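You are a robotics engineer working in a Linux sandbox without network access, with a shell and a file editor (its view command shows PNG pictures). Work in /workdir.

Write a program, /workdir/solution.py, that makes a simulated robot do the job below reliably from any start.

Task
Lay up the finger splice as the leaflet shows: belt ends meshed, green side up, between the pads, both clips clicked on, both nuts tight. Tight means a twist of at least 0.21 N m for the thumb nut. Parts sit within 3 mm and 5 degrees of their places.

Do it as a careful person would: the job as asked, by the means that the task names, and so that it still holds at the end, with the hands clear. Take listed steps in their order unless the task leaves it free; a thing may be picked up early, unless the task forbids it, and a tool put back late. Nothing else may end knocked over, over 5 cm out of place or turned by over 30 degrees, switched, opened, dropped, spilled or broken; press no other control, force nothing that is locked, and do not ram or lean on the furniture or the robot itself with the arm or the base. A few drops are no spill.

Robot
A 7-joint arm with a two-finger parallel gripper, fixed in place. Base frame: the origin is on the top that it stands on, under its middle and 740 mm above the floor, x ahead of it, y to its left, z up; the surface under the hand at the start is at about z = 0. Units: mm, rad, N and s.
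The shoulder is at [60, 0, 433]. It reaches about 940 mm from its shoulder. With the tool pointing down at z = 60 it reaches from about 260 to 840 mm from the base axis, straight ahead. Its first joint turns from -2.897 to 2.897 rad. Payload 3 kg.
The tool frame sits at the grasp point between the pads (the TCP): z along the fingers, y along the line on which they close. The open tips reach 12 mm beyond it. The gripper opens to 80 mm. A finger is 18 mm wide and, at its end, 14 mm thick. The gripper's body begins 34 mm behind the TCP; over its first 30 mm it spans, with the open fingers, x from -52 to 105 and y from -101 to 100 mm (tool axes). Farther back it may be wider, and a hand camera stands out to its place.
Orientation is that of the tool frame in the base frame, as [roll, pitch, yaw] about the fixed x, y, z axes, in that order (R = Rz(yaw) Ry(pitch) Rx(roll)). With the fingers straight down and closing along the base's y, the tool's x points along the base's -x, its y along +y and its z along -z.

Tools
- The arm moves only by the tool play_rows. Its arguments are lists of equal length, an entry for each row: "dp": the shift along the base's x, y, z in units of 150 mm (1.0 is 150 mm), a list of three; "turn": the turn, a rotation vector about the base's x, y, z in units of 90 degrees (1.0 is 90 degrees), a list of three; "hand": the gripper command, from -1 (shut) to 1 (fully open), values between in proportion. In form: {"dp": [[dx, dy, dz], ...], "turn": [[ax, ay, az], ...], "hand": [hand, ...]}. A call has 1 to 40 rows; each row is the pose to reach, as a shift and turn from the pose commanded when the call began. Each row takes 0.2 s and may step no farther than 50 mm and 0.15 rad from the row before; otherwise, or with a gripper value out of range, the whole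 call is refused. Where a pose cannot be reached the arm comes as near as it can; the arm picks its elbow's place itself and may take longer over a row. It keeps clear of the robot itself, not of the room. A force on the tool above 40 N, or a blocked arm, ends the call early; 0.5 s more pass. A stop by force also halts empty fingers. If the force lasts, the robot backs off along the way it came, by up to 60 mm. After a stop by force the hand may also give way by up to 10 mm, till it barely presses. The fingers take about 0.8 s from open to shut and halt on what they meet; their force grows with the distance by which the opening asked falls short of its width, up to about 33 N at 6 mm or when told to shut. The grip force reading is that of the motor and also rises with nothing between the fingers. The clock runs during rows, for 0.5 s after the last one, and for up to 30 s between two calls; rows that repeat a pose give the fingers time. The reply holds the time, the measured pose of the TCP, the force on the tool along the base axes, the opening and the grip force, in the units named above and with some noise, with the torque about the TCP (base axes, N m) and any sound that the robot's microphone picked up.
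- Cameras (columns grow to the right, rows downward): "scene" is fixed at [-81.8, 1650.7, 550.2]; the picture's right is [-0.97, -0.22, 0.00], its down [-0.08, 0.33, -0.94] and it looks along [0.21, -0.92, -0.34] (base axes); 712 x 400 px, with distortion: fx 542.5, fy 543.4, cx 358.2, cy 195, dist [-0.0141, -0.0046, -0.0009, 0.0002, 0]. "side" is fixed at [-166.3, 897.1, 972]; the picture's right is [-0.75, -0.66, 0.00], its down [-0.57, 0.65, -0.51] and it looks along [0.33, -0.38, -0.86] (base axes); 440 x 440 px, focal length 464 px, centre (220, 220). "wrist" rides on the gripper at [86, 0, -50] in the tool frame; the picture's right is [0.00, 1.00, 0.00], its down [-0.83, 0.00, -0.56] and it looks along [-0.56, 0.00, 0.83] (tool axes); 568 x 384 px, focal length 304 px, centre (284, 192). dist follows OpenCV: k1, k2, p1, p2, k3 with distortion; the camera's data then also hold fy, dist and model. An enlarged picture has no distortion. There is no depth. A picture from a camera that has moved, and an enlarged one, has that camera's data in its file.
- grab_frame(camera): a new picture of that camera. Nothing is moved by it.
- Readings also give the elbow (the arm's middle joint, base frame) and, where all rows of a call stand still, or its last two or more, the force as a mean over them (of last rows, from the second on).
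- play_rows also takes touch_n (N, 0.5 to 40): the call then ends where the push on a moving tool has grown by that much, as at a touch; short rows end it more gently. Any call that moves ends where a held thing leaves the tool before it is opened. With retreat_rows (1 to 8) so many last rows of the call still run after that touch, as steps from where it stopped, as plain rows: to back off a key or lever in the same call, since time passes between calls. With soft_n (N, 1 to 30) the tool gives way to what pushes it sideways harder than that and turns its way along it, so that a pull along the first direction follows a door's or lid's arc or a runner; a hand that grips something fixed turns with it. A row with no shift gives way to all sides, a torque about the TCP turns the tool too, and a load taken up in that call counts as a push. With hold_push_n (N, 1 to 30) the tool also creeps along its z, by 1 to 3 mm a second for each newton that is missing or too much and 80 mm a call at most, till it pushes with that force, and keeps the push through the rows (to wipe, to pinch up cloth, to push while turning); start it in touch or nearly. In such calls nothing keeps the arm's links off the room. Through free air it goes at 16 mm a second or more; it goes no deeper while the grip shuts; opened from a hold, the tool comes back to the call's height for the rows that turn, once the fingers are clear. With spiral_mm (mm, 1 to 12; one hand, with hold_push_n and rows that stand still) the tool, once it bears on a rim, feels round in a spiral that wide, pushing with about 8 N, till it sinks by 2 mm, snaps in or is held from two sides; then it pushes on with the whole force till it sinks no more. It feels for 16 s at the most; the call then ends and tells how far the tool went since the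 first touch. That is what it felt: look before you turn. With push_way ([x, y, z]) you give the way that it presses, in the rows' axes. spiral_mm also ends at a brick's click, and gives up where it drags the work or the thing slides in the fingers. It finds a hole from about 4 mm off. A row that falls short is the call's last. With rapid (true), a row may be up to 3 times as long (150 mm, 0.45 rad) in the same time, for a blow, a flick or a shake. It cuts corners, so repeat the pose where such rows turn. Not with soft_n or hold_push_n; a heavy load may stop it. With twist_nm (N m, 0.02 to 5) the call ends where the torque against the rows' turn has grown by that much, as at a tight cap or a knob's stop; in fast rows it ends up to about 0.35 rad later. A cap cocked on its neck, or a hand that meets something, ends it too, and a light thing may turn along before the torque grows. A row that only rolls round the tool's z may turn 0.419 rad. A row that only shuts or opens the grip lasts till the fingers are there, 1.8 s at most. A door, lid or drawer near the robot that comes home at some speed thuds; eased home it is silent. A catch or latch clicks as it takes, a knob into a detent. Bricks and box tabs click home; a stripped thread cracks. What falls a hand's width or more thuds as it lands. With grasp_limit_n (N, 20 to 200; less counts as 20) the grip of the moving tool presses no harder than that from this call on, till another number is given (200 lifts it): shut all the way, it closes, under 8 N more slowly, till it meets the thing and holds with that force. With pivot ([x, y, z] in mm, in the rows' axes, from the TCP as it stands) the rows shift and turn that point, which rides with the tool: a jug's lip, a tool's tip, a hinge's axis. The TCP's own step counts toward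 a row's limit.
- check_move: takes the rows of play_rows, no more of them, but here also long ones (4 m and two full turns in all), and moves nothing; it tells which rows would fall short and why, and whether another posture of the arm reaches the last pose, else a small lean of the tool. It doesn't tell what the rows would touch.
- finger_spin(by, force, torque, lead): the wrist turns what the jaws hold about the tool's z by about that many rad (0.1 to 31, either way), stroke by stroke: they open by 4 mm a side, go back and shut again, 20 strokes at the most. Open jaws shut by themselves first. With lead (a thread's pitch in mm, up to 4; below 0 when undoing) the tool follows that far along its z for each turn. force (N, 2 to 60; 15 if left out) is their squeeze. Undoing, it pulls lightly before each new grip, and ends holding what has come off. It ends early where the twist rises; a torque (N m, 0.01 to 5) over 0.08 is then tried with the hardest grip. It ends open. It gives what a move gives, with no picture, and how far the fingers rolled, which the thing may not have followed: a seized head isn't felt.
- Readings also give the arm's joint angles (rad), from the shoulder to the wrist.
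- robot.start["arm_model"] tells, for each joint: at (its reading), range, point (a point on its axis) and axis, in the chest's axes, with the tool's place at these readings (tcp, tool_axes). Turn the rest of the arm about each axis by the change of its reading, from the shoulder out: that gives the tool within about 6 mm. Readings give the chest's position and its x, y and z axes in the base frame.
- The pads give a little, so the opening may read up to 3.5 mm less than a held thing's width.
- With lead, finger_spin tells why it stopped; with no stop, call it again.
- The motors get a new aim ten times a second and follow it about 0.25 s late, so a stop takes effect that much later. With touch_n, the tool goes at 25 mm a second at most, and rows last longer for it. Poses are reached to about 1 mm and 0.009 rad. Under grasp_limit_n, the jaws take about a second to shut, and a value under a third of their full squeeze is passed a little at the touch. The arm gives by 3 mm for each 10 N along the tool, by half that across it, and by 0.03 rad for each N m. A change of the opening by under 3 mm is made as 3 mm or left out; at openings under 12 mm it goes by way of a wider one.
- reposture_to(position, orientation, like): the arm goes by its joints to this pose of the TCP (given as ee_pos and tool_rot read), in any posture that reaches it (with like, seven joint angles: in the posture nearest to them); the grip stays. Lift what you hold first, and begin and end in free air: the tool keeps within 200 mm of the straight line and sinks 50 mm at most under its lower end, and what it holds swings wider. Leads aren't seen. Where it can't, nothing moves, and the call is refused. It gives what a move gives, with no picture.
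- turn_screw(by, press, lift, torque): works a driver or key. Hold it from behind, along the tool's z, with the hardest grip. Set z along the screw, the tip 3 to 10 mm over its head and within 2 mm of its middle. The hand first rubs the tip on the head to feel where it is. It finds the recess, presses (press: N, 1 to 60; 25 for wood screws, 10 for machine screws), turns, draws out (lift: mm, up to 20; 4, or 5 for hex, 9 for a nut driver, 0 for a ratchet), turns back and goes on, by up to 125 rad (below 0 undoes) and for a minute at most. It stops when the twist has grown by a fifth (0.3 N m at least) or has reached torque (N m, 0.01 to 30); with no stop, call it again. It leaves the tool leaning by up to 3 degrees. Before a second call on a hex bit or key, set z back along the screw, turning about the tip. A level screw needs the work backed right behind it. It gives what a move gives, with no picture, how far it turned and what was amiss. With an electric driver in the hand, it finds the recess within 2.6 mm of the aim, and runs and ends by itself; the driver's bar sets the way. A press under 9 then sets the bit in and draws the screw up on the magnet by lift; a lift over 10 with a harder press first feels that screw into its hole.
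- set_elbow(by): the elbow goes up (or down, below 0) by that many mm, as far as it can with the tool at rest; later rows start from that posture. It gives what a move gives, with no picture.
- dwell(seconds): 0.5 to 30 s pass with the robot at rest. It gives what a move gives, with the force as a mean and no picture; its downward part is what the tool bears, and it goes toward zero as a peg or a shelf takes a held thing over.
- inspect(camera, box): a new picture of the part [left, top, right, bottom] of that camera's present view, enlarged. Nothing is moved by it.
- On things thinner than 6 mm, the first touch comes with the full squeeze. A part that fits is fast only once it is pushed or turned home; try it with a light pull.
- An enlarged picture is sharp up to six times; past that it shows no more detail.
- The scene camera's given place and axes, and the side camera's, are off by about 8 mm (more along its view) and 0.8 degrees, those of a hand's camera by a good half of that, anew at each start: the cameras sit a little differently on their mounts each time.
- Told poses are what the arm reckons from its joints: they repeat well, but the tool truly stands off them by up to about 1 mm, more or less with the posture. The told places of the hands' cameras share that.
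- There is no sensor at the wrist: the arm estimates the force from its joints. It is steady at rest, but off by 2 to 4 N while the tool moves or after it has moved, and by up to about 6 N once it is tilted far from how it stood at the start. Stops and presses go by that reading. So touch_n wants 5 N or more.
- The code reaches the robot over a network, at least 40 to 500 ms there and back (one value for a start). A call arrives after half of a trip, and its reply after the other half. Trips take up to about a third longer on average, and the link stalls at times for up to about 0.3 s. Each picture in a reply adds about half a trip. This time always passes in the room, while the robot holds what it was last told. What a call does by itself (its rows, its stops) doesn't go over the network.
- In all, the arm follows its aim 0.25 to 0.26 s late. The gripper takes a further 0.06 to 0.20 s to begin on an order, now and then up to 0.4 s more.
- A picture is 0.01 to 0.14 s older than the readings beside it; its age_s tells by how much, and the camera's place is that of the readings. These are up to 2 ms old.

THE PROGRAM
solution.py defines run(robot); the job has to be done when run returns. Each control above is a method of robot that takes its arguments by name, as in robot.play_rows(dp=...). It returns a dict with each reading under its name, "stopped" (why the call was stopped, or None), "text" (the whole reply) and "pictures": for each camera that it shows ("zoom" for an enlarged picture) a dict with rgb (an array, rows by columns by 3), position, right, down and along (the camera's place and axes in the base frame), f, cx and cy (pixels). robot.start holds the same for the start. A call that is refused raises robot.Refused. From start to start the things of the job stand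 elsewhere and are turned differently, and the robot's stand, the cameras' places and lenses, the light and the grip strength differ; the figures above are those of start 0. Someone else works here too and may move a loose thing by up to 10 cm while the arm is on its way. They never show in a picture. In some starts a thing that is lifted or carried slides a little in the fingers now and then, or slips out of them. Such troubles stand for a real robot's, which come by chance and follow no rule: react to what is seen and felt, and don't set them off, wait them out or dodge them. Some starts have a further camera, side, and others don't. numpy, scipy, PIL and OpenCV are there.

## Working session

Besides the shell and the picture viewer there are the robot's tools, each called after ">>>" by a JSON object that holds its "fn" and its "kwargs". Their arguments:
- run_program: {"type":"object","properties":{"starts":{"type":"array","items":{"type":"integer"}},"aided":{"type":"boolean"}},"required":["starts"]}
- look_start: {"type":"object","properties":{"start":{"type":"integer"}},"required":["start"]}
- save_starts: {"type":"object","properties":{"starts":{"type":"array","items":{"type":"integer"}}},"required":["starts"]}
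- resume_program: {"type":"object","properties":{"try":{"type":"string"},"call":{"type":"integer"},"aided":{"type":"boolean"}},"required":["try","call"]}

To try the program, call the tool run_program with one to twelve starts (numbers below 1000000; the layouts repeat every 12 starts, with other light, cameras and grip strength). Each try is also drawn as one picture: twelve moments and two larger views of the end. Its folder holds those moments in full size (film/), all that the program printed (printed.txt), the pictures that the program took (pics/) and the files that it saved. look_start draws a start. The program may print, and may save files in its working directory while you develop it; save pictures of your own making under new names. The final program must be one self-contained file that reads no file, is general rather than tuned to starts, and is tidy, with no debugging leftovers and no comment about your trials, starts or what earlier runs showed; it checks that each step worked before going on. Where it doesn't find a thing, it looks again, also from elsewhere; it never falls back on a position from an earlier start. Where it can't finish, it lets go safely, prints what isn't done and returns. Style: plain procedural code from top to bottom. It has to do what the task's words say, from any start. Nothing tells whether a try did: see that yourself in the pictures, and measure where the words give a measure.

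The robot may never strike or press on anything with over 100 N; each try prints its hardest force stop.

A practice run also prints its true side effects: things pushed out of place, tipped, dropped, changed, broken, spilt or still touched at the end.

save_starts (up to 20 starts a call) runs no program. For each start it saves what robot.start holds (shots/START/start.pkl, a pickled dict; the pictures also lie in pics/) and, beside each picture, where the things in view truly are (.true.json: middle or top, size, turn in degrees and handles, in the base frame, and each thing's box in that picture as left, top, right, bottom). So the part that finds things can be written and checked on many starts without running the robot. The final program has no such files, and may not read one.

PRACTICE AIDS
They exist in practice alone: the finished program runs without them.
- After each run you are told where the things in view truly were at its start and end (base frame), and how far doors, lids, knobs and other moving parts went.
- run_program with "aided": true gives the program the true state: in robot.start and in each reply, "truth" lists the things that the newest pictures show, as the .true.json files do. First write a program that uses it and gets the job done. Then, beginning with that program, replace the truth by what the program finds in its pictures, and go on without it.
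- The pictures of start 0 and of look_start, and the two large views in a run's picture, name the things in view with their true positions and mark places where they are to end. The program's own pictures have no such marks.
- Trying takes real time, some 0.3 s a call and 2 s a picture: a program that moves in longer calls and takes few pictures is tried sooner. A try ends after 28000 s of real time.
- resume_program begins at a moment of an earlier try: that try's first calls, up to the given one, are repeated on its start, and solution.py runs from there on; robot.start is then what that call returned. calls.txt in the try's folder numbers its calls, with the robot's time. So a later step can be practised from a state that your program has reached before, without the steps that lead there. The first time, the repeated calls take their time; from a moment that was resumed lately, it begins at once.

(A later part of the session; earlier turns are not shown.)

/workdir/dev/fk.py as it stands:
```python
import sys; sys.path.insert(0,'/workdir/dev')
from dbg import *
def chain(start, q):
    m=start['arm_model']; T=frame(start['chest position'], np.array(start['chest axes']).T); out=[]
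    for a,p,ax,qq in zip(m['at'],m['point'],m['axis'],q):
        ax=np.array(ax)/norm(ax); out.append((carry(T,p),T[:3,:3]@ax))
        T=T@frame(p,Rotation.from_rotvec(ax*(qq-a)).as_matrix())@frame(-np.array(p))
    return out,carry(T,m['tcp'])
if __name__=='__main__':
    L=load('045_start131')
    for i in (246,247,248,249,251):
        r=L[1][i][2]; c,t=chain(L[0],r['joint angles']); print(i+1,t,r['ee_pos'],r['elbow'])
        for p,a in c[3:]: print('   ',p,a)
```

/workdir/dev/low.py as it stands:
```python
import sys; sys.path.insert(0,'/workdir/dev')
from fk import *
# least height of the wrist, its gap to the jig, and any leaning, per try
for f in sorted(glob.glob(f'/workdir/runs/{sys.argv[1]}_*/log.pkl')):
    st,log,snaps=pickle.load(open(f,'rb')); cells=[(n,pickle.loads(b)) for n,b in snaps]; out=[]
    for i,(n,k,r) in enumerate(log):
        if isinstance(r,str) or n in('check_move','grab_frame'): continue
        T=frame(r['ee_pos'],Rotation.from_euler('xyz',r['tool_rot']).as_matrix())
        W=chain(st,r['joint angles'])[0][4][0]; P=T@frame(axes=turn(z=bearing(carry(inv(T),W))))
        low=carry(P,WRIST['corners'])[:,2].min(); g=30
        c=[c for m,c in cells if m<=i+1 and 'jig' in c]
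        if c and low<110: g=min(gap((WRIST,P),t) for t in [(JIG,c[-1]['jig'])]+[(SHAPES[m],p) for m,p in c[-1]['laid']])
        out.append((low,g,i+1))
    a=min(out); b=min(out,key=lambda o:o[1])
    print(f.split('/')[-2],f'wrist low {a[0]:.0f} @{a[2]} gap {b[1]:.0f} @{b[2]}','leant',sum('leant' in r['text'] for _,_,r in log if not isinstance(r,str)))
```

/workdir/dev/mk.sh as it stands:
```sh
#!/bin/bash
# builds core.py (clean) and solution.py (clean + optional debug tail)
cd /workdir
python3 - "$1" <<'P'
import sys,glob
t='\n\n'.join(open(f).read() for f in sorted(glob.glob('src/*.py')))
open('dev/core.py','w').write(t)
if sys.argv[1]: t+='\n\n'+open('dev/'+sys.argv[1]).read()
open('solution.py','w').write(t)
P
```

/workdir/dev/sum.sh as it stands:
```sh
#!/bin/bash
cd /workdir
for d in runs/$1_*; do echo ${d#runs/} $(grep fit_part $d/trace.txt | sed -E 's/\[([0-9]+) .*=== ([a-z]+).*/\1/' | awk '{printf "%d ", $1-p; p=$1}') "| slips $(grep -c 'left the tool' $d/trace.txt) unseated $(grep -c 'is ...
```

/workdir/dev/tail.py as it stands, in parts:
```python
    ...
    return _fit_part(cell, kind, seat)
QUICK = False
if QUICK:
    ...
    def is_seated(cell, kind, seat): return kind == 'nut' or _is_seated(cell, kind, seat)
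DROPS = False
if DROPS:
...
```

>>> {"fn": "run_program", "kwargs": {"starts": [136,137,138,139,140,141,142,143,144,145,146,147]}}

```text
start 136: the program ran to its end; ended at 896 s after 337 calls; force stops 0; side effects: none; picture: runs/049_start136/film.png
truly, at the start (base frame, mm): fingered belt end middle [585.0, 331.0, 17.0], turned -146.0 degrees; silicone pad middle [256.0, -143.0, 5.0], turned -110.0 degrees; fingered belt end middle [626.0, 269.0, 17.0], turned -146.0 degrees; silicone pad middle [137.0, -175.0, 5.0], turned -143.0 degrees; pressure plate middle [445.0, -78.0, 6.0], turned -75.0 degrees; hold-down clip middle [623.0, 47.0, 9.0], turned -34.0 degrees; thumb nut middle [334.0, -225.0, 9.0], turned -170.0 degrees; hold-down clip middle [820.0, 270.0, 9.0], turned 16.0 degrees; thumb nut middle [186.0, -212.0, 9.0], turned 158.0 degrees; belt rest middle [613.0, 305.0, 7.0], turned -146.0 degrees
truly, at the end (base frame, mm): fingered belt end middle [363.0, 38.0, 28.0], turned 45.0 degrees; silicone pad middle [411.0, 85.0, 21.0], turned -135.0 degrees; fingered belt end middle [457.0, 132.0, 28.0], turned -135.0 degrees; silicone pad middle [410.0, 84.0, 36.0], turned -135.0 degrees; pressure plate middle [410.0, 85.0, 47.0], turned 45.0 degrees; hold-down clip middle [324.0, -1.0, 46.0], turned -135.0 degrees; thumb nut middle [444.0, 51.0, 62.0], turned -149.0 degrees; hold-down clip middle [496.0, 171.0, 46.0], turned 45.0 degrees; thumb nut middle [376.0, 119.0, 62.0], turned -72.0 degrees; belt rest middle [613.0, 305.0, 7.0], turned -146.0 degrees; leaflet middle [745.0, -93.0, 133.0], turned -138.0 degrees
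The splice is laid up.

start 137: the program ran to its end; ended at 1013 s after 331 calls; force stops 0; side effects: none; picture: runs/049_start137/film.png
truly, at the start (base frame, mm): fingered belt end middle [608.0, 409.0, 17.0], turned -108.0 degrees; silicone pad middle [193.0, 31.0, 5.0], turned -14.0 degrees; fingered belt end middle [679.0, 386.0, 17.0], turned -108.0 degrees; silicone pad middle [225.0, -55.0, 5.0], turned -113.0 degrees; pressure plate middle [540.0, -26.0, 6.0], turned 155.0 degrees; hold-down clip middle [775.0, 190.0, 9.0], turned 50.0 degrees; thumb nut middle [311.0, -67.0, 9.0], turned -105.0 degrees; hold-down clip middle [818.0, 344.0, 9.0], turned -46.0 degrees; thumb nut middle [243.0, -138.0, 9.0], turned -168.0 degrees; belt rest middle [646.0, 406.0, 7.0], turned -108.0 degrees
truly, at the end (base frame, mm): fingered belt end middle [527.0, 202.0, 28.0], turned -135.0 degrees; silicone pad middle [481.0, 155.0, 36.0], turned 45.0 degrees; fingered belt end middle [434.0, 109.0, 28.0], turned 45.0 degrees; silicone pad middle [482.0, 155.0, 21.0], turned -135.0 degrees; pressure plate middle [481.0, 156.0, 47.0], turned -135.0 degrees; hold-down clip middle [395.0, 69.0, 46.0], turned 45.0 degrees; thumb nut middle [515.0, 122.0, 62.0], turned -25.0 degrees; hold-down clip middle [567.0, 242.0, 46.0], turned 45.0 degrees; thumb nut middle [447.0, 189.0, 62.0], turned -125.0 degrees; belt rest middle [647.0, 406.0, 7.0], turned -108.0 degrees; leaflet middle [757.0, -61.0, 133.0], turned -134.0 degrees
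The splice is laid up.

start 138: the program ran to its end; ended at 829 s after 281 calls; force stops 0; side effects: none; picture: runs/049_start138/film.png
truly, at the start (base frame, mm): fingered belt end middle [598.0, 355.0, 17.0], turned -154.0 degrees; silicone pad middle [191.0, 23.0, 5.0], turned -119.0 degrees; fingered belt end middle [630.0, 288.0, 17.0], turned -154.0 degrees; silicone pad middle [143.0, -133.0, 5.0], turned 68.0 degrees; pressure plate middle [464.0, -50.0, 6.0], turned 30.0 degrees; hold-down clip middle [576.0, 98.0, 14.0], turned -158.0 degrees; thumb nut middle [244.0, -213.0, 9.0], turned -133.0 degrees; hold-down clip middle [680.0, 125.0, 9.0], turned 108.0 degrees; thumb nut middle [98.0, -221.0, 9.0], turned 137.0 degrees; leaflet middle [612.0, -234.0, 133.0], turned -135.0 degrees; roll of belting middle [240.0, -566.0, 20.0], turned 45.0 degrees
truly, at the end (base frame, mm): fingered belt end middle [364.0, 38.0, 28.0], turned 45.0 degrees; silicone pad middle [410.0, 85.0, 21.0], turned 45.0 degrees; fingered belt end middle [457.0, 132.0, 28.0], turned -135.0 degrees; silicone pad middle [410.0, 85.0, 36.0], turned -134.0 degrees; pressure plate middle [410.0, 85.0, 47.0], turned 45.0 degrees; hold-down clip middle [324.0, -1.0, 46.0], turned -135.0 degrees; thumb nut middle [444.0, 51.0, 62.0], turned -112.0 degrees; hold-down clip middle [496.0, 171.0, 46.0], turned 45.0 degrees; thumb nut middle [376.0, 119.0, 62.0], turned -172.0 degrees; belt rest middle [621.0, 326.0, 7.0], turned -154.0 degrees; leaflet middle [612.0, -234.0, 133.0], turned -135.0 degrees
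The splice is laid up.

start 139: the program ran to its end; ended at 983 s after 334 calls; force stops 0; side effects: none; picture: runs/049_start139/film.png
truly, at the start (base frame, mm): fingered belt end middle [131.0, 784.0, 17.0], turned -109.0 degrees; silicone pad middle [78.0, 310.0, 5.0], turned -125.0 degrees; fingered belt end middle [201.0, 760.0, 17.0], turned -109.0 degrees; silicone pad middle [192.0, 77.0, 5.0], turned -101.0 degrees; pressure plate middle [372.0, 382.0, 6.0], turned -131.0 degrees; hold-down clip middle [369.0, 687.0, 14.0], turned -95.0 degrees; thumb nut middle [290.0, 155.0, 9.0], turned -4.0 degrees; hold-down clip middle [432.0, 738.0, 9.0], turned -81.0 degrees; thumb nut middle [414.0, 133.0, 9.0], turned -124.0 degrees; leaflet middle [567.0, 419.0, 133.0], turned -87.0 degrees
truly, at the end (base frame, mm): fingered belt end middle [230.0, 384.0, 28.0], turned 90.0 degrees; silicone pad middle [229.0, 450.0, 21.0], turned -90.0 degrees; fingered belt end middle [230.0, 517.0, 28.0], turned -90.0 degrees; silicone pad middle [230.0, 451.0, 36.0], turned -90.0 degrees; pressure plate middle [230.0, 450.0, 47.0], turned -90.0 degrees; hold-down clip middle [230.0, 328.0, 46.0], turned -90.0 degrees; thumb nut middle [278.0, 450.0, 62.0], turned -28.0 degrees; hold-down clip middle [230.0, 572.0, 46.0], turned 90.0 degrees; thumb nut middle [182.0, 450.0, 62.0], turned -41.0 degrees; leaflet middle [567.0, 419.0, 133.0], turned -87.0 degrees; belt rest middle [167.0, 781.0, 7.0], turned -109.0 degrees
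The splice is laid up.

start 140: the program ran to its end; ended at 851 s after 271 calls; force stops 0; side effects: none; picture: runs/049_start140/film.png
truly, at the start (base frame, mm): fingered belt end middle [590.0, 573.0, 17.0], turned -111.0 degrees; silicone pad middle [268.0, 228.0, 5.0], turned -96.0 degrees; fingered belt end middle [659.0, 547.0, 17.0], turned -111.0 degrees; silicone pad middle [186.0, 142.0, 5.0], turned -155.0 degrees; pressure plate middle [508.0, 109.0, 6.0], turned -106.0 degrees; hold-down clip middle [633.0, 301.0, 14.0], turned -136.0 degrees; thumb nut middle [375.0, -5.0, 9.0], turned -123.0 degrees; hold-down clip middle [715.0, 413.0, 9.0], turned -94.0 degrees; thumb nut middle [281.0, 13.0, 9.0], turned -167.0 degrees; leaflet middle [785.0, 97.0, 133.0], turned -133.0 degrees; roll of belting middle [311.0, -354.0, 20.0], turned 45.0 degrees
truly, at the end (base frame, mm): fingered belt end middle [528.0, 344.0, 28.0], turned -135.0 degrees; silicone pad middle [480.0, 297.0, 21.0], turned 45.0 degrees; fingered belt end middle [434.0, 251.0, 28.0], turned 45.0 degrees; silicone pad middle [481.0, 298.0, 36.0], turned -135.0 degrees; pressure plate middle [481.0, 297.0, 47.0], turned 45.0 degrees; hold-down clip middle [395.0, 211.0, 46.0], turned -135.0 degrees; thumb nut middle [515.0, 263.0, 62.0], turned 170.0 degrees; hold-down clip middle [567.0, 383.0, 46.0], turned 45.0 degrees; thumb nut middle [447.0, 331.0, 62.0], turned -107.0 degrees; belt rest middle [627.0, 569.0, 7.0], turned -111.0 degrees; leaflet middle [785.0, 97.0, 133.0], turned -133.0 degrees
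The splice is laid up.

start 141: the program ran to its end; ended at 858 s after 295 calls; force stops 0; side effects: none; picture: runs/049_start141/film.png
truly, at the start (base frame, mm): fingered belt end middle [757.0, -105.0, 17.0], turned -146.0 degrees; silicone pad middle [230.0, -246.0, 5.0], turned -151.0 degrees; fingered belt end middle [799.0, -166.0, 17.0], turned -146.0 degrees; silicone pad middle [144.0, -150.0, 5.0], turned -54.0 degrees; pressure plate middle [374.0, -372.0, 6.0], turned -110.0 degrees; hold-down clip middle [687.0, -305.0, 14.0], turned -158.0 degrees; thumb nut middle [152.0, -337.0, 9.0], turned -151.0 degrees; hold-down clip middle [714.0, -389.0, 9.0], turned 61.0 degrees; thumb nut middle [119.0, -271.0, 9.0], turned -162.0 degrees; belt rest middle [785.0, -130.0, 7.0], turned -146.0 degrees
truly, at the end (base frame, mm): fingered belt end middle [517.0, -230.0, 28.0], turned 180.0 degrees; silicone pad middle [451.0, -230.0, 21.0], turned 0.0 degrees; fingered belt end middle [384.0, -230.0, 28.0], turned 0.0 degrees; silicone pad middle [450.0, -230.0, 36.0], turned 0.0 degrees; pressure plate middle [450.0, -230.0, 47.0], turned 0.0 degrees; hold-down clip middle [328.0, -230.0, 46.0], turned 180.0 degrees; thumb nut middle [450.0, -278.0, 62.0], turned -165.0 degrees; hold-down clip middle [572.0, -230.0, 46.0], turned 0.0 degrees; thumb nut middle [450.0, -182.0, 62.0], turned 141.0 degrees; leaflet middle [428.0, -561.0, 133.0], turned 175.0 degrees; belt rest middle [786.0, -131.0, 7.0], turned -145.0 degrees
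The splice is laid up.

start 142: the program ran to its end; ended at 1025 s after 383 calls; force stops 0; side effects: none; picture: runs/049_start142/film.png
truly, at the start (base frame, mm): fingered belt end middle [591.0, 470.0, 17.0], turned -124.0 degrees; silicone pad middle [319.0, 153.0, 5.0], turned -168.0 degrees; fingered belt end middle [652.0, 428.0, 17.0], turned -124.0 degrees; silicone pad middle [211.0, 109.0, 5.0], turned -139.0 degrees; pressure plate middle [521.0, -31.0, 6.0], turned 115.0 degrees; hold-down clip middle [766.0, 171.0, 9.0], turned -77.0 degrees; thumb nut middle [354.0, -172.0, 9.0], turned -146.0 degrees; hold-down clip middle [840.0, 309.0, 9.0], turned 50.0 degrees; thumb nut middle [238.0, -109.0, 9.0], turned -149.0 degrees; leaflet middle [747.0, -70.0, 133.0], turned -132.0 degrees; roll of belting middle [311.0, -495.0, 20.0], turned 45.0 degrees
truly, at the end (base frame, mm): fingered belt end middle [434.0, 109.0, 28.0], turned 45.0 degrees; silicone pad middle [482.0, 156.0, 21.0], turned -135.0 degrees; fingered belt end middle [528.0, 203.0, 28.0], turned -135.0 degrees; silicone pad middle [481.0, 155.0, 36.0], turned 45.0 degrees; pressure plate middle [481.0, 156.0, 47.0], turned -135.0 degrees; hold-down clip middle [395.0, 69.0, 46.0], turned 45.0 degrees; thumb nut middle [515.0, 122.0, 62.0], turned -92.0 degrees; hold-down clip middle [567.0, 242.0, 46.0], turned -135.0 degrees; thumb nut middle [447.0, 189.0, 62.0], turned 56.0 degrees; leaflet middle [747.0, -70.0, 133.0], turned -132.0 degrees; belt rest middle [627.0, 457.0, 7.0], turned -124.0 degrees
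The splice is laid up.

start 143: the program ran to its end; ended at 1110 s after 371 calls; force stops 0; side effects: none; picture: runs/049_start143/film.png
truly, at the start (base frame, mm): fingered belt end middle [758.0, -187.0, 17.0], turned 177.0 degrees; silicone pad middle [219.0, -228.0, 5.0], turned 107.0 degrees; fingered belt end middle [754.0, -261.0, 17.0], turned 177.0 degrees; silicone pad middle [64.0, -331.0, 5.0], turned 171.0 degrees; pressure plate middle [271.0, -24.0, 6.0], turned -109.0 degrees; hold-down clip middle [674.0, -435.0, 14.0], turned 167.0 degrees; thumb nut middle [233.0, -297.0, 9.0], turned 177.0 degrees; hold-down clip middle [767.0, -414.0, 9.0], turned 30.0 degrees; thumb nut middle [5.0, -230.0, 9.0], turned -7.0 degrees; leaflet middle [378.0, -494.0, 133.0], turned -170.0 degrees
truly, at the end (base frame, mm): fingered belt end middle [384.0, -230.0, 28.0], turned 0.0 degrees; silicone pad middle [450.0, -230.0, 21.0], turned 180.0 degrees; fingered belt end middle [517.0, -230.0, 28.0], turned -180.0 degrees; silicone pad middle [450.0, -230.0, 36.0], turned 0.0 degrees; pressure plate middle [450.0, -230.0, 47.0], turned 0.0 degrees; hold-down clip middle [328.0, -230.0, 46.0], turned 0.0 degrees; thumb nut middle [450.0, -278.0, 62.0], turned 145.0 degrees; hold-down clip middle [572.0, -230.0, 46.0], turned 0.0 degrees; thumb nut middle [450.0, -182.0, 62.0], turned 2.0 degrees; leaflet middle [378.0, -494.0, 133.0], turned -170.0 degrees; belt rest middle [765.0, -225.0, 7.0], turned 177.0 degrees
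The splice is laid up.

start 144: the program ran to its end; ended at 734 s after 253 calls; force stops 0; side effects: none; picture: runs/049_start144/film.png
truly, at the start (base frame, mm): fingered belt end middle [119.0, 717.0, 17.0], turned -51.0 degrees; silicone pad middle [131.0, 268.0, 5.0], turned -39.0 degrees; fingered belt end middle [177.0, 763.0, 17.0], turned -51.0 degrees; silicone pad middle [242.0, 48.0, 5.0], turned 158.0 degrees; pressure plate middle [376.0, -34.0, 6.0], turned 65.0 degrees; hold-down clip middle [363.0, 694.0, 14.0], turned -77.0 degrees; thumb nut middle [379.0, 233.0, 9.0], turned -58.0 degrees; hold-down clip middle [349.0, 618.0, 14.0], turned -118.0 degrees; thumb nut middle [274.0, 154.0, 9.0], turned -57.0 degrees; leaflet middle [567.0, 428.0, 133.0], turned -101.0 degrees
truly, at the end (base frame, mm): fingered belt end middle [230.0, 516.0, 28.0], turned -90.0 degrees; silicone pad middle [230.0, 451.0, 21.0], turned -90.0 degrees; fingered belt end middle [230.0, 384.0, 28.0], turned 90.0 degrees; silicone pad middle [230.0, 450.0, 36.0], turned -90.0 degrees; pressure plate middle [230.0, 450.0, 47.0], turned -90.0 degrees; hold-down clip middle [230.0, 572.0, 46.0], turned -90.0 degrees; thumb nut middle [278.0, 450.0, 62.0], turned 42.0 degrees; hold-down clip middle [230.0, 328.0, 46.0], turned -90.0 degrees; thumb nut middle [182.0, 450.0, 62.0], turned 46.0 degrees; leaflet middle [567.0, 428.0, 133.0], turned -101.0 degrees; belt rest middle [142.0, 747.0, 7.0], turned -51.0 degrees
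The splice is laid up.

start 145: the program ran to its end; ended at 815 s after 298 calls; force stops 0; side effects: none; picture: runs/049_start145/film.png
truly, at the start (base frame, mm): fingered belt end middle [616.0, 545.0, 17.0], turned -102.0 degrees; silicone pad middle [287.0, 198.0, 5.0], turned -92.0 degrees; fingered belt end middle [688.0, 529.0, 17.0], turned -102.0 degrees; silicone pad middle [319.0, 9.0, 5.0], turned -107.0 degrees; pressure plate middle [568.0, 98.0, 6.0], turned 14.0 degrees; hold-down clip middle [726.0, 391.0, 9.0], turned 33.0 degrees; thumb nut middle [459.0, -42.0, 9.0], turned -121.0 degrees; hold-down clip middle [726.0, 276.0, 9.0], turned -24.0 degrees; thumb nut middle [415.0, -88.0, 9.0], turned -151.0 degrees; leaflet middle [739.0, -7.0, 133.0], turned -136.0 degrees
truly, at the end (base frame, mm): fingered belt end middle [528.0, 273.0, 28.0], turned -135.0 degrees; silicone pad middle [481.0, 226.0, 21.0], turned 45.0 degrees; fingered belt end middle [434.0, 179.0, 28.0], turned 45.0 degrees; silicone pad middle [481.0, 226.0, 36.0], turned 45.0 degrees; pressure plate middle [481.0, 226.0, 47.0], turned 45.0 degrees; hold-down clip middle [567.0, 312.0, 46.0], turned 45.0 degrees; thumb nut middle [515.0, 192.0, 62.0], turned -109.0 degrees; hold-down clip middle [395.0, 140.0, 46.0], turned 45.0 degrees; thumb nut middle [447.0, 260.0, 62.0], turned -92.0 degrees; leaflet middle [739.0, -7.0, 133.0], turned -136.0 degrees; belt rest middle [653.0, 546.0, 7.0], turned -102.0 degrees
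The splice is laid up.

start 146: the program ran to its end; ended at 965 s after 328 calls; force stops 0; side effects: none; picture: runs/049_start146/film.png
truly, at the start (base frame, mm): fingered belt end middle [559.0, 470.0, 17.0], turned -121.0 degrees; silicone pad middle [239.0, 20.0, 5.0], turned -132.0 degrees; fingered belt end middle [622.0, 432.0, 17.0], turned -121.0 degrees; silicone pad middle [277.0, -66.0, 5.0], turned -153.0 degrees; pressure plate middle [258.0, -286.0, 6.0], turned -25.0 degrees; hold-down clip middle [709.0, 267.0, 9.0], turned -134.0 degrees; thumb nut middle [320.0, -137.0, 9.0], turned 162.0 degrees; hold-down clip middle [834.0, 274.0, 14.0], turned -135.0 degrees; thumb nut middle [229.0, -123.0, 9.0], turned -108.0 degrees; leaflet middle [641.0, -87.0, 133.0], turned -146.0 degrees
truly, at the end (base frame, mm): fingered belt end middle [434.0, 109.0, 28.0], turned 45.0 degrees; silicone pad middle [481.0, 156.0, 21.0], turned 46.0 degrees; fingered belt end middle [528.0, 202.0, 28.0], turned -135.0 degrees; silicone pad middle [481.0, 156.0, 36.0], turned 45.0 degrees; pressure plate middle [481.0, 156.0, 47.0], turned 45.0 degrees; hold-down clip middle [395.0, 69.0, 46.0], turned -135.0 degrees; thumb nut middle [515.0, 122.0, 62.0], turned -173.0 degrees; hold-down clip middle [567.0, 242.0, 46.0], turned -135.0 degrees; thumb nut middle [447.0, 189.0, 62.0], turned -86.0 degrees; leaflet middle [641.0, -87.0, 133.0], turned -146.0 degrees; belt rest middle [596.0, 458.0, 7.0], turned -121.0 degrees
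The splice is laid up.

start 147: the program ran to its end; ended at 1051 s after 372 calls; force stops 0; side effects: none; picture: runs/049_start147/film.png
truly, at the start (base frame, mm): fingered belt end middle [681.0, 431.0, 17.0], turned -141.0 degrees; silicone pad middle [244.0, 128.0, 5.0], turned -162.0 degrees; fingered belt end middle [727.0, 373.0, 17.0], turned -141.0 degrees; silicone pad middle [187.0, -52.0, 5.0], turned -128.0 degrees; pressure plate middle [435.0, -66.0, 6.0], turned 161.0 degrees; hold-down clip middle [681.0, 221.0, 9.0], turned 45.0 degrees; thumb nut middle [353.0, -21.0, 9.0], turned -142.0 degrees; hold-down clip middle [807.0, 302.0, 9.0], turned -80.0 degrees; thumb nut middle [308.0, -50.0, 9.0], turned -165.0 degrees; leaflet middle [668.0, -120.0, 133.0], turned -140.0 degrees; roll of belting middle [311.0, -495.0, 20.0], turned 45.0 degrees
truly, at the end (base frame, mm): fingered belt end middle [434.0, 109.0, 28.0], turned 45.0 degrees; silicone pad middle [481.0, 156.0, 21.0], turned -135.0 degrees; fingered belt end middle [528.0, 202.0, 28.0], turned -135.0 degrees; silicone pad middle [481.0, 155.0, 36.0], turned 45.0 degrees; pressure plate middle [481.0, 155.0, 47.0], turned -135.0 degrees; hold-down clip middle [395.0, 69.0, 46.0], turned 45.0 degrees; thumb nut middle [515.0, 122.0, 62.0], turned 125.0 degrees; hold-down clip middle [567.0, 242.0, 46.0], turned 45.0 degrees; thumb nut middle [447.0, 189.0, 62.0], turned -124.0 degrees; leaflet middle [668.0, -120.0, 133.0], turned -140.0 degrees; belt rest middle [710.0, 408.0, 7.0], turned -141.0 degrees
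The splice is laid up.
```

```bash
cd /workdir; dev/sum.sh 049; python3 dev/low.py 049
```

```text
049_start136 48 17 20 75 55 18 19 35 49 | slips 3 unseated 0 nograsp 0 lost 0 failed 0 force 0 refused 0 gripF 0 holdF 0
049_start137 52 17 20 48 50 38 17 39 49 | slips 0 unseated 0 nograsp 0 lost 1 failed 1 force 0 refused 0 gripF 1 holdF 0
049_start138 58 17 18 17 32 34 17 35 52 | slips 0 unseated 0 nograsp 0 lost 0 failed 0 force 0 refused 0 gripF 0 holdF 0
049_start139 45 17 18 38 75 46 19 35 40 | slips 3 unseated 0 nograsp 0 lost 0 failed 0 force 0 refused 0 gripF 1 holdF 0
049_start140 41 19 18 20 33 32 18 37 52 | slips 1 unseated 0 nograsp 0 lost 0 failed 0 force 0 refused 0 gripF 1 holdF 0
049_start141 44 17 26 18 33 31 55 35 35 | slips 2 unseated 0 nograsp 0 lost 0 failed 0 force 0 refused 0 gripF 1 holdF 0
049_start142 42 17 33 46 67 31 17 35 94 | slips 4 unseated 0 nograsp 0 lost 0 failed 0 force 0 refused 0 gripF 0 holdF 0
049_start143 85 17 18 23 65 53 19 38 52 | slips 3 unseated 0 nograsp 0 lost 0 failed 0 force 0 refused 0 gripF 0 holdF 0
049_start144 45 17 18 31 19 32 19 36 35 | slips 0 unseated 0 nograsp 0 lost 0 failed 0 force 0 refused 0 gripF 1 holdF 0
049_start145 43 19 18 47 51 18 17 49 35 | slips 0 unseated 0 nograsp 0 lost 0 failed 0 force 0 refused 0 gripF 1 holdF 0
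049_start146 58 17 18 68 38 20 21 35 52 | slips 2 unseated 0 nograsp 0 lost 0 failed 0 force 0 refused 0 gripF 0 holdF 0
049_start147 55 50 18 45 52 31 17 51 52 | slips 0 unseated 0 nograsp 0 lost 0 failed 0 force 0 refused 0 gripF 1 holdF 0
049_start136 wrist low 70 @126 gap 30 @1 leant 0
049_start137 wrist low 102 @145 gap 30 @1 leant 0
049_start138 wrist low 126 @115 gap 30 @1 leant 0
049_start139 wrist low 62 @126 gap 21 @126 leant 0
049_start140 wrist low 131 @104 gap 30 @1 leant 0
049_start141 wrist low 123 @111 gap 30 @1 leant 0
049_start142 wrist low 97 @153 gap 30 @1 leant 0
049_start143 wrist low 73 @148 gap 30 @1 leant 0
049_start144 wrist low 161 @143 gap 30 @1 leant 0
049_start145 wrist low 121 @152 gap 30 @1 leant 0
049_start146 wrist low 118 @114 gap 30 @1 leant 0
049_start147 wrist low 104 @143 gap 30 @1 leant 0
```

```bash
cd /workdir; cp -r src dev/src_049; grep -B7 -A9 'FAILED' runs/049_start137/trace.txt | cut -c1-230; echo; grep -B3 -A4 'find_near.*None' runs/049_start137/trace.txt | cut -c1-230; echo; grep -h -B2 'grip False' runs/049*/trace.txt runs/045*/trace.txt | grep -v 'choose_grasp\|^--' | cut -c1-170 | head -50
```

```text
[25 51s] survey jig [480.9 155.5   0.2][ 0.  -0.  45.3] mount [ 90.   -2.2 -51.3][-34.3   0.   89.8] plate[542.1 -24.5   6. ][  0.   -0.  -24.5] nut[311.4 -68.5   9. ][ 0.  -0.   0.5] belt[607.  410.1  16.6][  -0.     0.  -107.6] 
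[25 51s] STEP 0 pad
[26 51s] choose_grasp pad polar [138.69  11.98  19.19  10.92  22.5  154.08] w 40 open 62 cost 12.1 final False 
[29 70s] look_again True [193.   30.3   5.2][ -0.   -0.1 165.9] 
[31 75s]   ! play_rows stopped in row 7: the arm was blocked (arm near the robot's body); the commanded pose is now the measured one [-0.7, 0.3, -1.0]
[32 77s] grip False opening 61.9 held  
[33 78s]   ! play_rows out of reach, approached as far as the arm can: row 2 (row 2: the arm would meet the robot's body; short by 5.0 mm and 0.017 rad) [-1.2, 0.7, -1.3]
[33 78s] travel FAILED to [535.7  63.8 370. ][-171.1  -21.2  -15.7] at [248.3  25.1 107.5][-179.6   21.9  -13.9] 
[34 79s]   ! play_rows out of reach, approached as far as the arm can: row 1 (row 1: the arm would meet the robot's body; short by 40.0 mm and 0.0 rad) [-1.0, 0.2, -1.0]
[35 82s] tidy_arm done 
[35 82s] find_near pad near [192.96  30.28   5.23] -> None 
[36 82s] choose_grasp pad polar [184.3  -18.66  18.24   0.72  10.08 175.6 ] w 56 open 78 cost 4.2 final True 
[38 89s] look_again True [225.  -55.2   5.3][ 0.1 -0.  67.2] 
[41 96s] grip True opening 52.5 held [-7.1 -0.1 14.7][170.1  -0.  -90.1] 
[43 98s] check_hold True [-7.5  0.2 14.6][170.2  -0.  -89.9] sup 1.00 
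[47 108s] check_hold True [-8.   0.2 14.7][170.  -0. -90.] sup 0.85 
[48 112s] lower pad 0.1 [ 0.18  0.4   0.07 -0.07  0.09  0.03] 

[33 78s] travel FAILED to [535.7  63.8 370. ][-171.1  -21.2  -15.7] at [248.3  25.1 107.5][-179.6   21.9  -13.9] 
[34 79s]   ! play_rows out of reach, approached as far as the arm can: row 1 (row 1: the arm would meet the robot's body; short by 40.0 mm and 0.0 rad) [-1.0, 0.2, -1.0]
[35 82s] tidy_arm done 
[35 82s] find_near pad near [192.96  30.28   5.23] -> None 
[36 82s] choose_grasp pad polar [184.3  -18.66  18.24   0.72  10.08 175.6 ] w 56 open 78 cost 4.2 final True 
[38 89s] look_again True [225.  -55.2   5.3][ 0.1 -0.  67.2] 
[41 96s] grip True opening 52.5 held [-7.1 -0.1 14.7][170.1  -0.  -90.1] 
[43 98s] check_hold True [-7.5  0.2 14.6][170.2  -0.  -89.9] sup 1.00 

[29 70s] look_again True [193.   30.3   5.2][ -0.   -0.1 165.9] 
[31 75s]   ! play_rows stopped in row 7: the arm was blocked (arm near the robot's body); the commanded pose is now the measured one [-0.7, 0.3, -1.0]
[32 77s] grip False opening 61.9 held  
[86 176s] look_again True [369.2 687.   14.6][ 0.   0.  84.3] 
[91 187s] grip False opening 56.1 held  
[135 278s] look_again True [186.5 142.8   5.1][-0.   0.1 26.3] 
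[140 290s] grip False opening 62.4 held  
[172 318s] look_again True [ 373.5 -373.     5.6][   0.   -0. -110.] 
[177 328s] grip False opening 72.5 held  
[84 161s] look_again True [348.6 618.4  14.6][ 0.   0.  61.7] 
[89 172s] grip False opening 56.4 held  
[217 402s] look_again True [460.5 -42.4   9. ][ 0.   0.  -0.8] 
[222 412s] grip False opening 51.8 held  
[29 59s] look_again True [243.2 127.9   5.2][-0.   0.1 17.6] 
[34 69s] grip False opening 61.8 held  
[28 62s] look_again True [ 255.9 -142.5    5.2][-0.   0.  69.9] 
[33 72s] grip False opening 78.4 held  
[142 269s] look_again True [819.9 269.7   9.1][-15.8  89.9   0. ] 
[144 273s]   ! play_rows stopped in row 4: TOUCH [1.1, 2.0, 0.8]
[145 274s] grip False opening 56.0 held  
[31 73s] look_again True [ 77.8 310.5   5.4][ 0.   0.  55.1] 
[36 83s] grip False opening 77.8 held  
[101 207s] look_again True [ 687.1 -304.3   14.6][-0.   0.  21.6] 
[106 219s] grip False opening 56.2 held  
[113 243s] look_again True [328.6 294.4  15.2][180.   -0.  176.3] 
[118 253s] grip False opening 40.0 held  
```

```bash
cd /workdir; dev/mk.sh tail.py; sed -i "s/^QUICK = False/QUICK = True/; s/^DROPS = False/DROPS = True/" solution.py
```

```text
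(no output)
```

>>> {"fn": "run_program", "kwargs": {"starts": [148,149,150,151,152,153,154,155]}}

```text
start 148: the program ran to its end; ended at 1126 s after 589 calls; force stops 0; side effects: none; picture: runs/050_start148/film.png
truly, at the start (base frame, mm): fingered belt end middle [585.0, 331.0, 17.0], turned -146.0 degrees; silicone pad middle [256.0, -143.0, 5.0], turned -110.0 degrees; fingered belt end middle [626.0, 269.0, 17.0], turned -146.0 degrees; silicone pad middle [137.0, -175.0, 5.0], turned -143.0 degrees; pressure plate middle [445.0, -78.0, 6.0], turned -75.0 degrees; hold-down clip middle [623.0, 48.0, 9.0], turned -34.0 degrees; thumb nut middle [334.0, -225.0, 9.0], turned -170.0 degrees; hold-down clip middle [820.0, 270.0, 9.0], turned 16.0 degrees; thumb nut middle [186.0, -212.0, 9.0], turned 158.0 degrees; belt rest middle [613.0, 305.0, 7.0], turned -146.0 degrees
truly, at the end (base frame, mm): fingered belt end middle [364.0, 39.0, 28.0], turned 45.0 degrees; silicone pad middle [410.0, 85.0, 21.0], turned 45.0 degrees; fingered belt end middle [457.0, 132.0, 28.0], turned -135.0 degrees; silicone pad middle [410.0, 85.0, 36.0], turned -135.0 degrees; pressure plate middle [410.0, 86.0, 47.0], turned 45.0 degrees; hold-down clip middle [324.0, -1.0, 46.0], turned -135.0 degrees; thumb nut middle [444.0, 51.0, 69.0], turned 137.0 degrees; hold-down clip middle [496.0, 171.0, 46.0], turned -135.0 degrees; thumb nut middle [376.0, 119.0, 69.0], turned -137.0 degrees; belt rest middle [613.0, 306.0, 7.0], turned -146.0 degrees; leaflet middle [745.0, -93.0, 133.0], turned -138.0 degrees
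The splice is laid up.

start 149: the program ran to its end; ended at 1289 s after 589 calls; force stops 0; side effects: none; picture: runs/050_start149/film.png
truly, at the start (base frame, mm): fingered belt end middle [608.0, 409.0, 17.0], turned -108.0 degrees; silicone pad middle [193.0, 31.0, 5.0], turned -14.0 degrees; fingered belt end middle [679.0, 386.0, 17.0], turned -108.0 degrees; silicone pad middle [225.0, -55.0, 5.0], turned -113.0 degrees; pressure plate middle [540.0, -26.0, 6.0], turned 155.0 degrees; hold-down clip middle [775.0, 190.0, 9.0], turned 50.0 degrees; thumb nut middle [311.0, -67.0, 9.0], turned -105.0 degrees; hold-down clip middle [818.0, 344.0, 9.0], turned -46.0 degrees; thumb nut middle [243.0, -138.0, 9.0], turned -168.0 degrees; belt rest middle [646.0, 406.0, 7.0], turned -108.0 degrees; leaflet middle [757.0, -61.0, 133.0], turned -134.0 degrees
truly, at the end (base frame, mm): fingered belt end middle [528.0, 202.0, 28.0], turned -135.0 degrees; silicone pad middle [481.0, 156.0, 21.0], turned 45.0 degrees; fingered belt end middle [434.0, 109.0, 28.0], turned 45.0 degrees; silicone pad middle [481.0, 156.0, 36.0], turned -135.0 degrees; pressure plate middle [481.0, 156.0, 47.0], turned 45.0 degrees; hold-down clip middle [395.0, 69.0, 46.0], turned 45.0 degrees; thumb nut middle [515.0, 122.0, 69.0], turned 51.0 degrees; hold-down clip middle [567.0, 242.0, 46.0], turned 45.0 degrees; thumb nut middle [447.0, 189.0, 69.0], turned 114.0 degrees; belt rest middle [646.0, 406.0, 7.0], turned -108.0 degrees; leaflet middle [757.0, -61.0, 133.0], turned -134.0 degrees
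The splice is laid up.

start 150: the program ran to its end; ended at 1021 s after 557 calls; force stops 0; side effects: none; picture: runs/050_start150/film.png
truly, at the start (base frame, mm): fingered belt end middle [598.0, 355.0, 17.0], turned -154.0 degrees; silicone pad middle [191.0, 23.0, 5.0], turned -119.0 degrees; fingered belt end middle [630.0, 288.0, 17.0], turned -154.0 degrees; silicone pad middle [143.0, -133.0, 5.0], turned 68.0 degrees; pressure plate middle [464.0, -50.0, 6.0], turned 30.0 degrees; hold-down clip middle [576.0, 98.0, 14.0], turned -158.0 degrees; thumb nut middle [244.0, -213.0, 9.0], turned -133.0 degrees; hold-down clip middle [680.0, 125.0, 9.0], turned 108.0 degrees; thumb nut middle [98.0, -221.0, 9.0], turned 137.0 degrees; leaflet middle [612.0, -234.0, 133.0], turned -135.0 degrees
truly, at the end (base frame, mm): fingered belt end middle [364.0, 38.0, 28.0], turned 45.0 degrees; silicone pad middle [410.0, 86.0, 21.0], turned 45.0 degrees; fingered belt end middle [458.0, 132.0, 28.0], turned -135.0 degrees; silicone pad middle [410.0, 85.0, 36.0], turned 45.0 degrees; pressure plate middle [411.0, 85.0, 47.0], turned -135.0 degrees; hold-down clip middle [324.0, -1.0, 46.0], turned 45.0 degrees; thumb nut middle [444.0, 51.0, 69.0], turned -24.0 degrees; hold-down clip middle [496.0, 171.0, 46.0], turned 45.0 degrees; thumb nut middle [376.0, 119.0, 69.0], turned -36.0 degrees; belt rest middle [622.0, 324.0, 7.0], turned -154.0 degrees; leaflet middle [612.0, -234.0, 133.0], turned -135.0 degrees
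The splice is laid up.

start 151: the program ran to its end; ended at 627 s after 366 calls; force stops 0; side effects: none; picture: runs/050_start151/film.png
truly, at the start (base frame, mm): fingered belt end middle [131.0, 784.0, 17.0], turned -109.0 degrees; silicone pad middle [78.0, 310.0, 5.0], turned -125.0 degrees; fingered belt end middle [201.0, 760.0, 17.0], turned -109.0 degrees; silicone pad middle [192.0, 77.0, 5.0], turned -101.0 degrees; pressure plate middle [372.0, 382.0, 6.0], turned -131.0 degrees; hold-down clip middle [369.0, 687.0, 14.0], turned -95.0 degrees; thumb nut middle [290.0, 155.0, 9.0], turned -4.0 degrees; hold-down clip middle [432.0, 738.0, 9.0], turned -81.0 degrees; thumb nut middle [414.0, 133.0, 9.0], turned -124.0 degrees; belt rest middle [169.0, 781.0, 7.0], turned -109.0 degrees
truly, at the end (base frame, mm): fingered belt end middle [229.0, 384.0, 29.0], turned 90.0 degrees; silicone pad middle [230.0, 451.0, 21.0], turned 90.0 degrees; fingered belt end middle [230.0, 516.0, 29.0], turned -90.0 degrees; silicone pad middle [192.0, 77.0, 5.0], turned -101.0 degrees; pressure plate middle [372.0, 382.0, 6.0], turned -131.0 degrees; hold-down clip middle [230.0, 328.0, 46.0], turned -90.0 degrees; thumb nut middle [290.0, 155.0, 9.0], turned -4.0 degrees; hold-down clip middle [442.0, 816.0, 9.0], turned -58.0 degrees; thumb nut middle [414.0, 133.0, 9.0], turned -124.0 degrees; belt rest middle [169.0, 781.0, 7.0], turned -109.0 degrees
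Stopped: the clip would not go in. Not done: left clip, upper pad, pressure plate, back nut, front nut

start 152: the program ran to its end; ended at 827 s after 433 calls; force stops 0; side effects: none; picture: runs/050_start152/film.png
truly, at the start (base frame, mm): fingered belt end middle [590.0, 573.0, 17.0], turned -111.0 degrees; silicone pad middle [268.0, 228.0, 5.0], turned -96.0 degrees; fingered belt end middle [659.0, 547.0, 17.0], turned -111.0 degrees; silicone pad middle [186.0, 142.0, 5.0], turned -155.0 degrees; pressure plate middle [508.0, 109.0, 6.0], turned -106.0 degrees; hold-down clip middle [633.0, 301.0, 14.0], turned -136.0 degrees; thumb nut middle [375.0, -5.0, 9.0], turned -123.0 degrees; hold-down clip middle [715.0, 413.0, 9.0], turned -94.0 degrees; thumb nut middle [281.0, 13.0, 9.0], turned -167.0 degrees; leaflet middle [785.0, 97.0, 133.0], turned -133.0 degrees
truly, at the end (base frame, mm): fingered belt end middle [528.0, 344.0, 28.0], turned -135.0 degrees; silicone pad middle [481.0, 297.0, 21.0], turned -135.0 degrees; fingered belt end middle [434.0, 250.0, 28.0], turned 45.0 degrees; silicone pad middle [481.0, 297.0, 36.0], turned -136.0 degrees; pressure plate middle [481.0, 297.0, 47.0], turned 45.0 degrees; hold-down clip middle [395.0, 211.0, 46.0], turned 45.0 degrees; thumb nut middle [515.0, 263.0, 69.0], turned -31.0 degrees; hold-down clip middle [567.0, 383.0, 46.0], turned 45.0 degrees; thumb nut middle [447.0, 331.0, 69.0], turned 6.0 degrees; belt rest middle [629.0, 568.0, 7.0], turned -111.0 degrees; leaflet middle [785.0, 97.0, 133.0], turned -133.0 degrees
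The splice is laid up.

start 153: the program ran to its end; ended at 1242 s after 538 calls; force stops 0; side effects: none; picture: runs/050_start153/film.png
truly, at the start (base frame, mm): fingered belt end middle [757.0, -105.0, 17.0], turned -146.0 degrees; silicone pad middle [230.0, -246.0, 5.0], turned -151.0 degrees; fingered belt end middle [799.0, -166.0, 17.0], turned -146.0 degrees; silicone pad middle [144.0, -150.0, 5.0], turned -54.0 degrees; pressure plate middle [374.0, -372.0, 6.0], turned -110.0 degrees; hold-down clip middle [687.0, -305.0, 14.0], turned -158.0 degrees; thumb nut middle [152.0, -337.0, 9.0], turned -151.0 degrees; hold-down clip middle [714.0, -389.0, 9.0], turned 61.0 degrees; thumb nut middle [119.0, -271.0, 9.0], turned -162.0 degrees
truly, at the end (base frame, mm): fingered belt end middle [516.0, -230.0, 28.0], turned -180.0 degrees; silicone pad middle [450.0, -230.0, 21.0], turned -180.0 degrees; fingered belt end middle [385.0, -230.0, 28.0], turned 0.0 degrees; silicone pad middle [450.0, -230.0, 36.0], turned 0.0 degrees; pressure plate middle [450.0, -230.0, 47.0], turned 0.0 degrees; hold-down clip middle [328.0, -230.0, 46.0], turned 0.0 degrees; thumb nut middle [450.0, -278.0, 69.0], turned 131.0 degrees; hold-down clip middle [572.0, -230.0, 46.0], turned 0.0 degrees; thumb nut middle [450.0, -182.0, 69.0], turned -97.0 degrees; leaflet middle [428.0, -561.0, 133.0], turned 175.0 degrees; belt rest middle [785.0, -131.0, 7.0], turned -146.0 degrees
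The splice is laid up.

start 154: the program ran to its end; ended at 333 s after 153 calls; force stops 0; side effects: none; picture: runs/050_start154/film.png
truly, at the start (base frame, mm): fingered belt end middle [591.0, 470.0, 17.0], turned -124.0 degrees; silicone pad middle [319.0, 153.0, 5.0], turned -168.0 degrees; fingered belt end middle [652.0, 428.0, 17.0], turned -124.0 degrees; silicone pad middle [211.0, 109.0, 5.0], turned -139.0 degrees; pressure plate middle [521.0, -31.0, 6.0], turned 115.0 degrees; hold-down clip middle [766.0, 171.0, 9.0], turned -77.0 degrees; thumb nut middle [354.0, -172.0, 9.0], turned -146.0 degrees; hold-down clip middle [840.0, 309.0, 9.0], turned 50.0 degrees; thumb nut middle [238.0, -109.0, 9.0], turned -149.0 degrees; belt rest middle [626.0, 457.0, 7.0], turned -124.0 degrees
truly, at the end (base frame, mm): fingered belt end middle [528.0, 202.0, 29.0], turned -135.0 degrees; silicone pad middle [481.0, 156.0, 21.0], turned 45.0 degrees; fingered belt end middle [363.0, 300.0, 20.0], turned -15.0 degrees; silicone pad middle [211.0, 109.0, 5.0], turned -139.0 degrees; pressure plate middle [521.0, -31.0, 6.0], turned 115.0 degrees; hold-down clip middle [766.0, 171.0, 9.0], turned -77.0 degrees; thumb nut middle [354.0, -172.0, 9.0], turned -146.0 degrees; hold-down clip middle [840.0, 309.0, 9.0], turned 50.0 degrees; thumb nut middle [238.0, -109.0, 9.0], turned -149.0 degrees
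Stopped: no belt was found. Not done: right belt end, right clip, left clip, upper pad, pressure plate, back nut, front nut

start 155: the program ran to its end; ended at 1025 s after 482 calls; force stops 0; side effects: none; picture: runs/050_start155/film.png
truly, at the start (base frame, mm): fingered belt end middle [758.0, -187.0, 17.0], turned 177.0 degrees; silicone pad middle [219.0, -228.0, 5.0], turned 107.0 degrees; fingered belt end middle [754.0, -261.0, 17.0], turned 177.0 degrees; silicone pad middle [64.0, -331.0, 5.0], turned 171.0 degrees; pressure plate middle [271.0, -24.0, 6.0], turned -109.0 degrees; hold-down clip middle [674.0, -435.0, 14.0], turned 167.0 degrees; thumb nut middle [233.0, -297.0, 9.0], turned 177.0 degrees; hold-down clip middle [767.0, -414.0, 9.0], turned 30.0 degrees; thumb nut middle [5.0, -230.0, 9.0], turned -7.0 degrees; leaflet middle [378.0, -494.0, 133.0], turned -170.0 degrees
truly, at the end (base frame, mm): fingered belt end middle [384.0, -230.0, 28.0], turned 0.0 degrees; silicone pad middle [450.0, -230.0, 21.0], turned 180.0 degrees; fingered belt end middle [516.0, -230.0, 28.0], turned -180.0 degrees; silicone pad middle [450.0, -230.0, 36.0], turned -180.0 degrees; pressure plate middle [450.0, -230.0, 47.0], turned 0.0 degrees; hold-down clip middle [328.0, -230.0, 46.0], turned 180.0 degrees; thumb nut middle [450.0, -278.0, 69.0], turned -21.0 degrees; hold-down clip middle [572.0, -230.0, 46.0], turned -180.0 degrees; thumb nut middle [450.0, -182.0, 69.0], turned -140.0 degrees; leaflet middle [378.0, -494.0, 133.0], turned -170.0 degrees; belt rest middle [765.0, -224.0, 7.0], turned 177.0 degrees
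The splice is laid up.
```

```bash
cd /workdir; dev/sum.sh 050; python3 dev/low.py 050
```

```text
050_start148 99 35 39 98 121 37 17 65 77 | slips 3 unseated 0 nograsp 0 lost 0 failed 1 force 0 refused 0 gripF 1 holdF 0
050_start149 88 47 36 76 104 36 35 81 85 | slips 0 unseated 0 nograsp 0 lost 0 failed 0 force 0 refused 0 gripF 1 holdF 0
050_start150 77 34 36 83 60 52 40 32 142 | slips 5 unseated 0 nograsp 0 lost 0 failed 1 force 0 refused 0 gripF 1 holdF 0
050_start151 78 59 36 48 | slips 1 unseated 0 nograsp 15 lost 0 failed 0 force 0 refused 0 gripF 1 holdF 1
050_start152 92 49 21 52 50 50 34 32 52 | slips 0 unseated 0 nograsp 0 lost 0 failed 1 force 0 refused 0 gripF 1 holdF 0
050_start153 85 55 42 61 76 48 31 66 73 | slips 3 unseated 0 nograsp 0 lost 0 failed 0 force 0 refused 0 gripF 2 holdF 0
050_start154 74 59 | slips 0 unseated 0 nograsp 0 lost 0 failed 0 force 0 refused 0 gripF 1 holdF 0
050_start155 62 51 36 62 106 36 35 44 49 | slips 2 unseated 0 nograsp 0 lost 0 failed 0 force 0 refused 0 gripF 1 holdF 1
050_start148 wrist low 89 @485 gap 30 @1 leant 0
050_start149 wrist low 92 @261 gap 30 @1 leant 0
050_start150 wrist low 111 @486 gap 30 @1 leant 0
050_start151 wrist low 52 @227 gap 19 @227 leant 0
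050_start152 wrist low 102 @192 gap 30 @1 leant 0
050_start153 wrist low 100 @439 gap 30 @1 leant 0
050_start154 wrist low 131 @111 gap 30 @1 leant 0
050_start155 wrist low 73 @216 gap 30 @1 leant 0
```

```bash
cd /workdir; awk '/STEP 4/{p=1} p' runs/050_start151/trace.txt | head -22 | cut -c1-210; echo ....; awk '/STEP 2/{p=1} p' runs/050_start154/trace.txt | grep -v check_hold | head -30 | cut -c1-230
```

```text
[221 427s] STEP 4 clip
[222 427s] choose_grasp clip polar [818.53  63.99  16.87 -36.56 -26.24 125.67] w 29 open 51 cost 17.6 final False 
[224 434s] look_again True [431.1 738.3   9. ][-175.6   90.   103.7] 
[229 444s] grip False opening 51.4 held  
[233 453s] find_near clip near [431.06 738.25   8.97] -> [441.2 816.7   7.3][ 47.8  90.  -17.6] in jig [ 365.3 -213.9    7.7][  22.3   89.9 -133.3] off [343.86  59.08] (3.7s)
[233 453s] choose_grasp clip None 
[234 453s]   ! check_move would fall short: row 3, 4, 5, 6 (row 3: the arm is stretched; short by 49.0 mm and 0.279 rad; no clear posture reaches the last pose from here) 
[235 453s]   ! check_move would fall short: row 3, 4, 5, 6 (row 3: the arm is stretched; short by 66.0 mm and 0.401 rad; no clear posture reaches the last pose from here) 
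[236 453s]   ! check_move would fall short: row 3, 4, 5, 6 (row 3: the arm is stretched; short by 30.0 mm and 0.175 rad; no clear posture reaches the last pose from here) 
[237 453s]   ! check_move would fall short: row 3, 4, 5, 6 (row 3: the arm is stretched; short by 49.0 mm and 0.279 rad; no clear posture reaches the last pose from here) 
[238 453s]   ! check_move would fall short: row 3, 4, 5, 6 (row 3: the arm is stretched; short by 30.0 mm and 0.175 rad; no clear posture reaches the last pose from here) 
[239 453s]   ! check_move would fall short: row 2, 3, 4, 5 (row 2: the arm is stretched; short by 42.0 mm and 0.157 rad; no clear posture reaches the last pose from here) 
[239 453s] slide_free [441.2 816.7   7.3][ 47.8  90.  -17.6] tool [316.6 706.2 186.7][ 179.9    5.2 -116.9] 
[243 464s] find_near clip near [441.23 816.73   7.31] -> [441.4 816.6   7.5][ 28.8  90.  -36.7] in jig [ 365.1 -214.1    7.9][  22.3   89.9 -133.5] off [343.8   58.89] (3.6s)
[243 464s] choose_grasp clip None 
[244 464s]   ! check_move would fall short: row 3, 4, 5, 6 (row 3: the arm is stretched; short by 62.0 mm and 0.262 rad; no clear posture reaches the last pose from here) 
[245 464s]   ! check_move would fall short: row 3, 4, 5, 6 (row 3: the arm is stretched; short by 84.0 mm and 0.401 rad; no clear posture reaches the last pose from here) 
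[246 464s]   ! check_move would fall short: row 3, 4, 5, 6 (row 3: the arm is stretched; short by 34.0 mm and 0.175 rad; no clear posture reaches the last pose from here) 
[247 464s]   ! check_move would fall short: row 3, 4, 5, 6 (row 3: the arm is stretched; short by 62.0 mm and 0.262 rad; no clear posture reaches the last pose from here) 
[248 464s]   ! check_move would fall short: row 3, 4, 5, 6 (row 3: the arm is stretched; short by 34.0 mm and 0.175 rad; no clear posture reaches the last pose from here) 
[249 464s]   ! check_move would fall short: row 2, 3, 4, 5, 6 (row 2: the arm is stretched; short by 11.0 mm and 0.035 rad; no clear posture reaches the last pose from here) 
[249 464s] slide_free [441.4 816.6   7.5][ 28.8  90.  -36.7] tool [298.2 717.9 272.2][-179.8    5.  -115.1] 
....
[133 295s] STEP 2 belt
```

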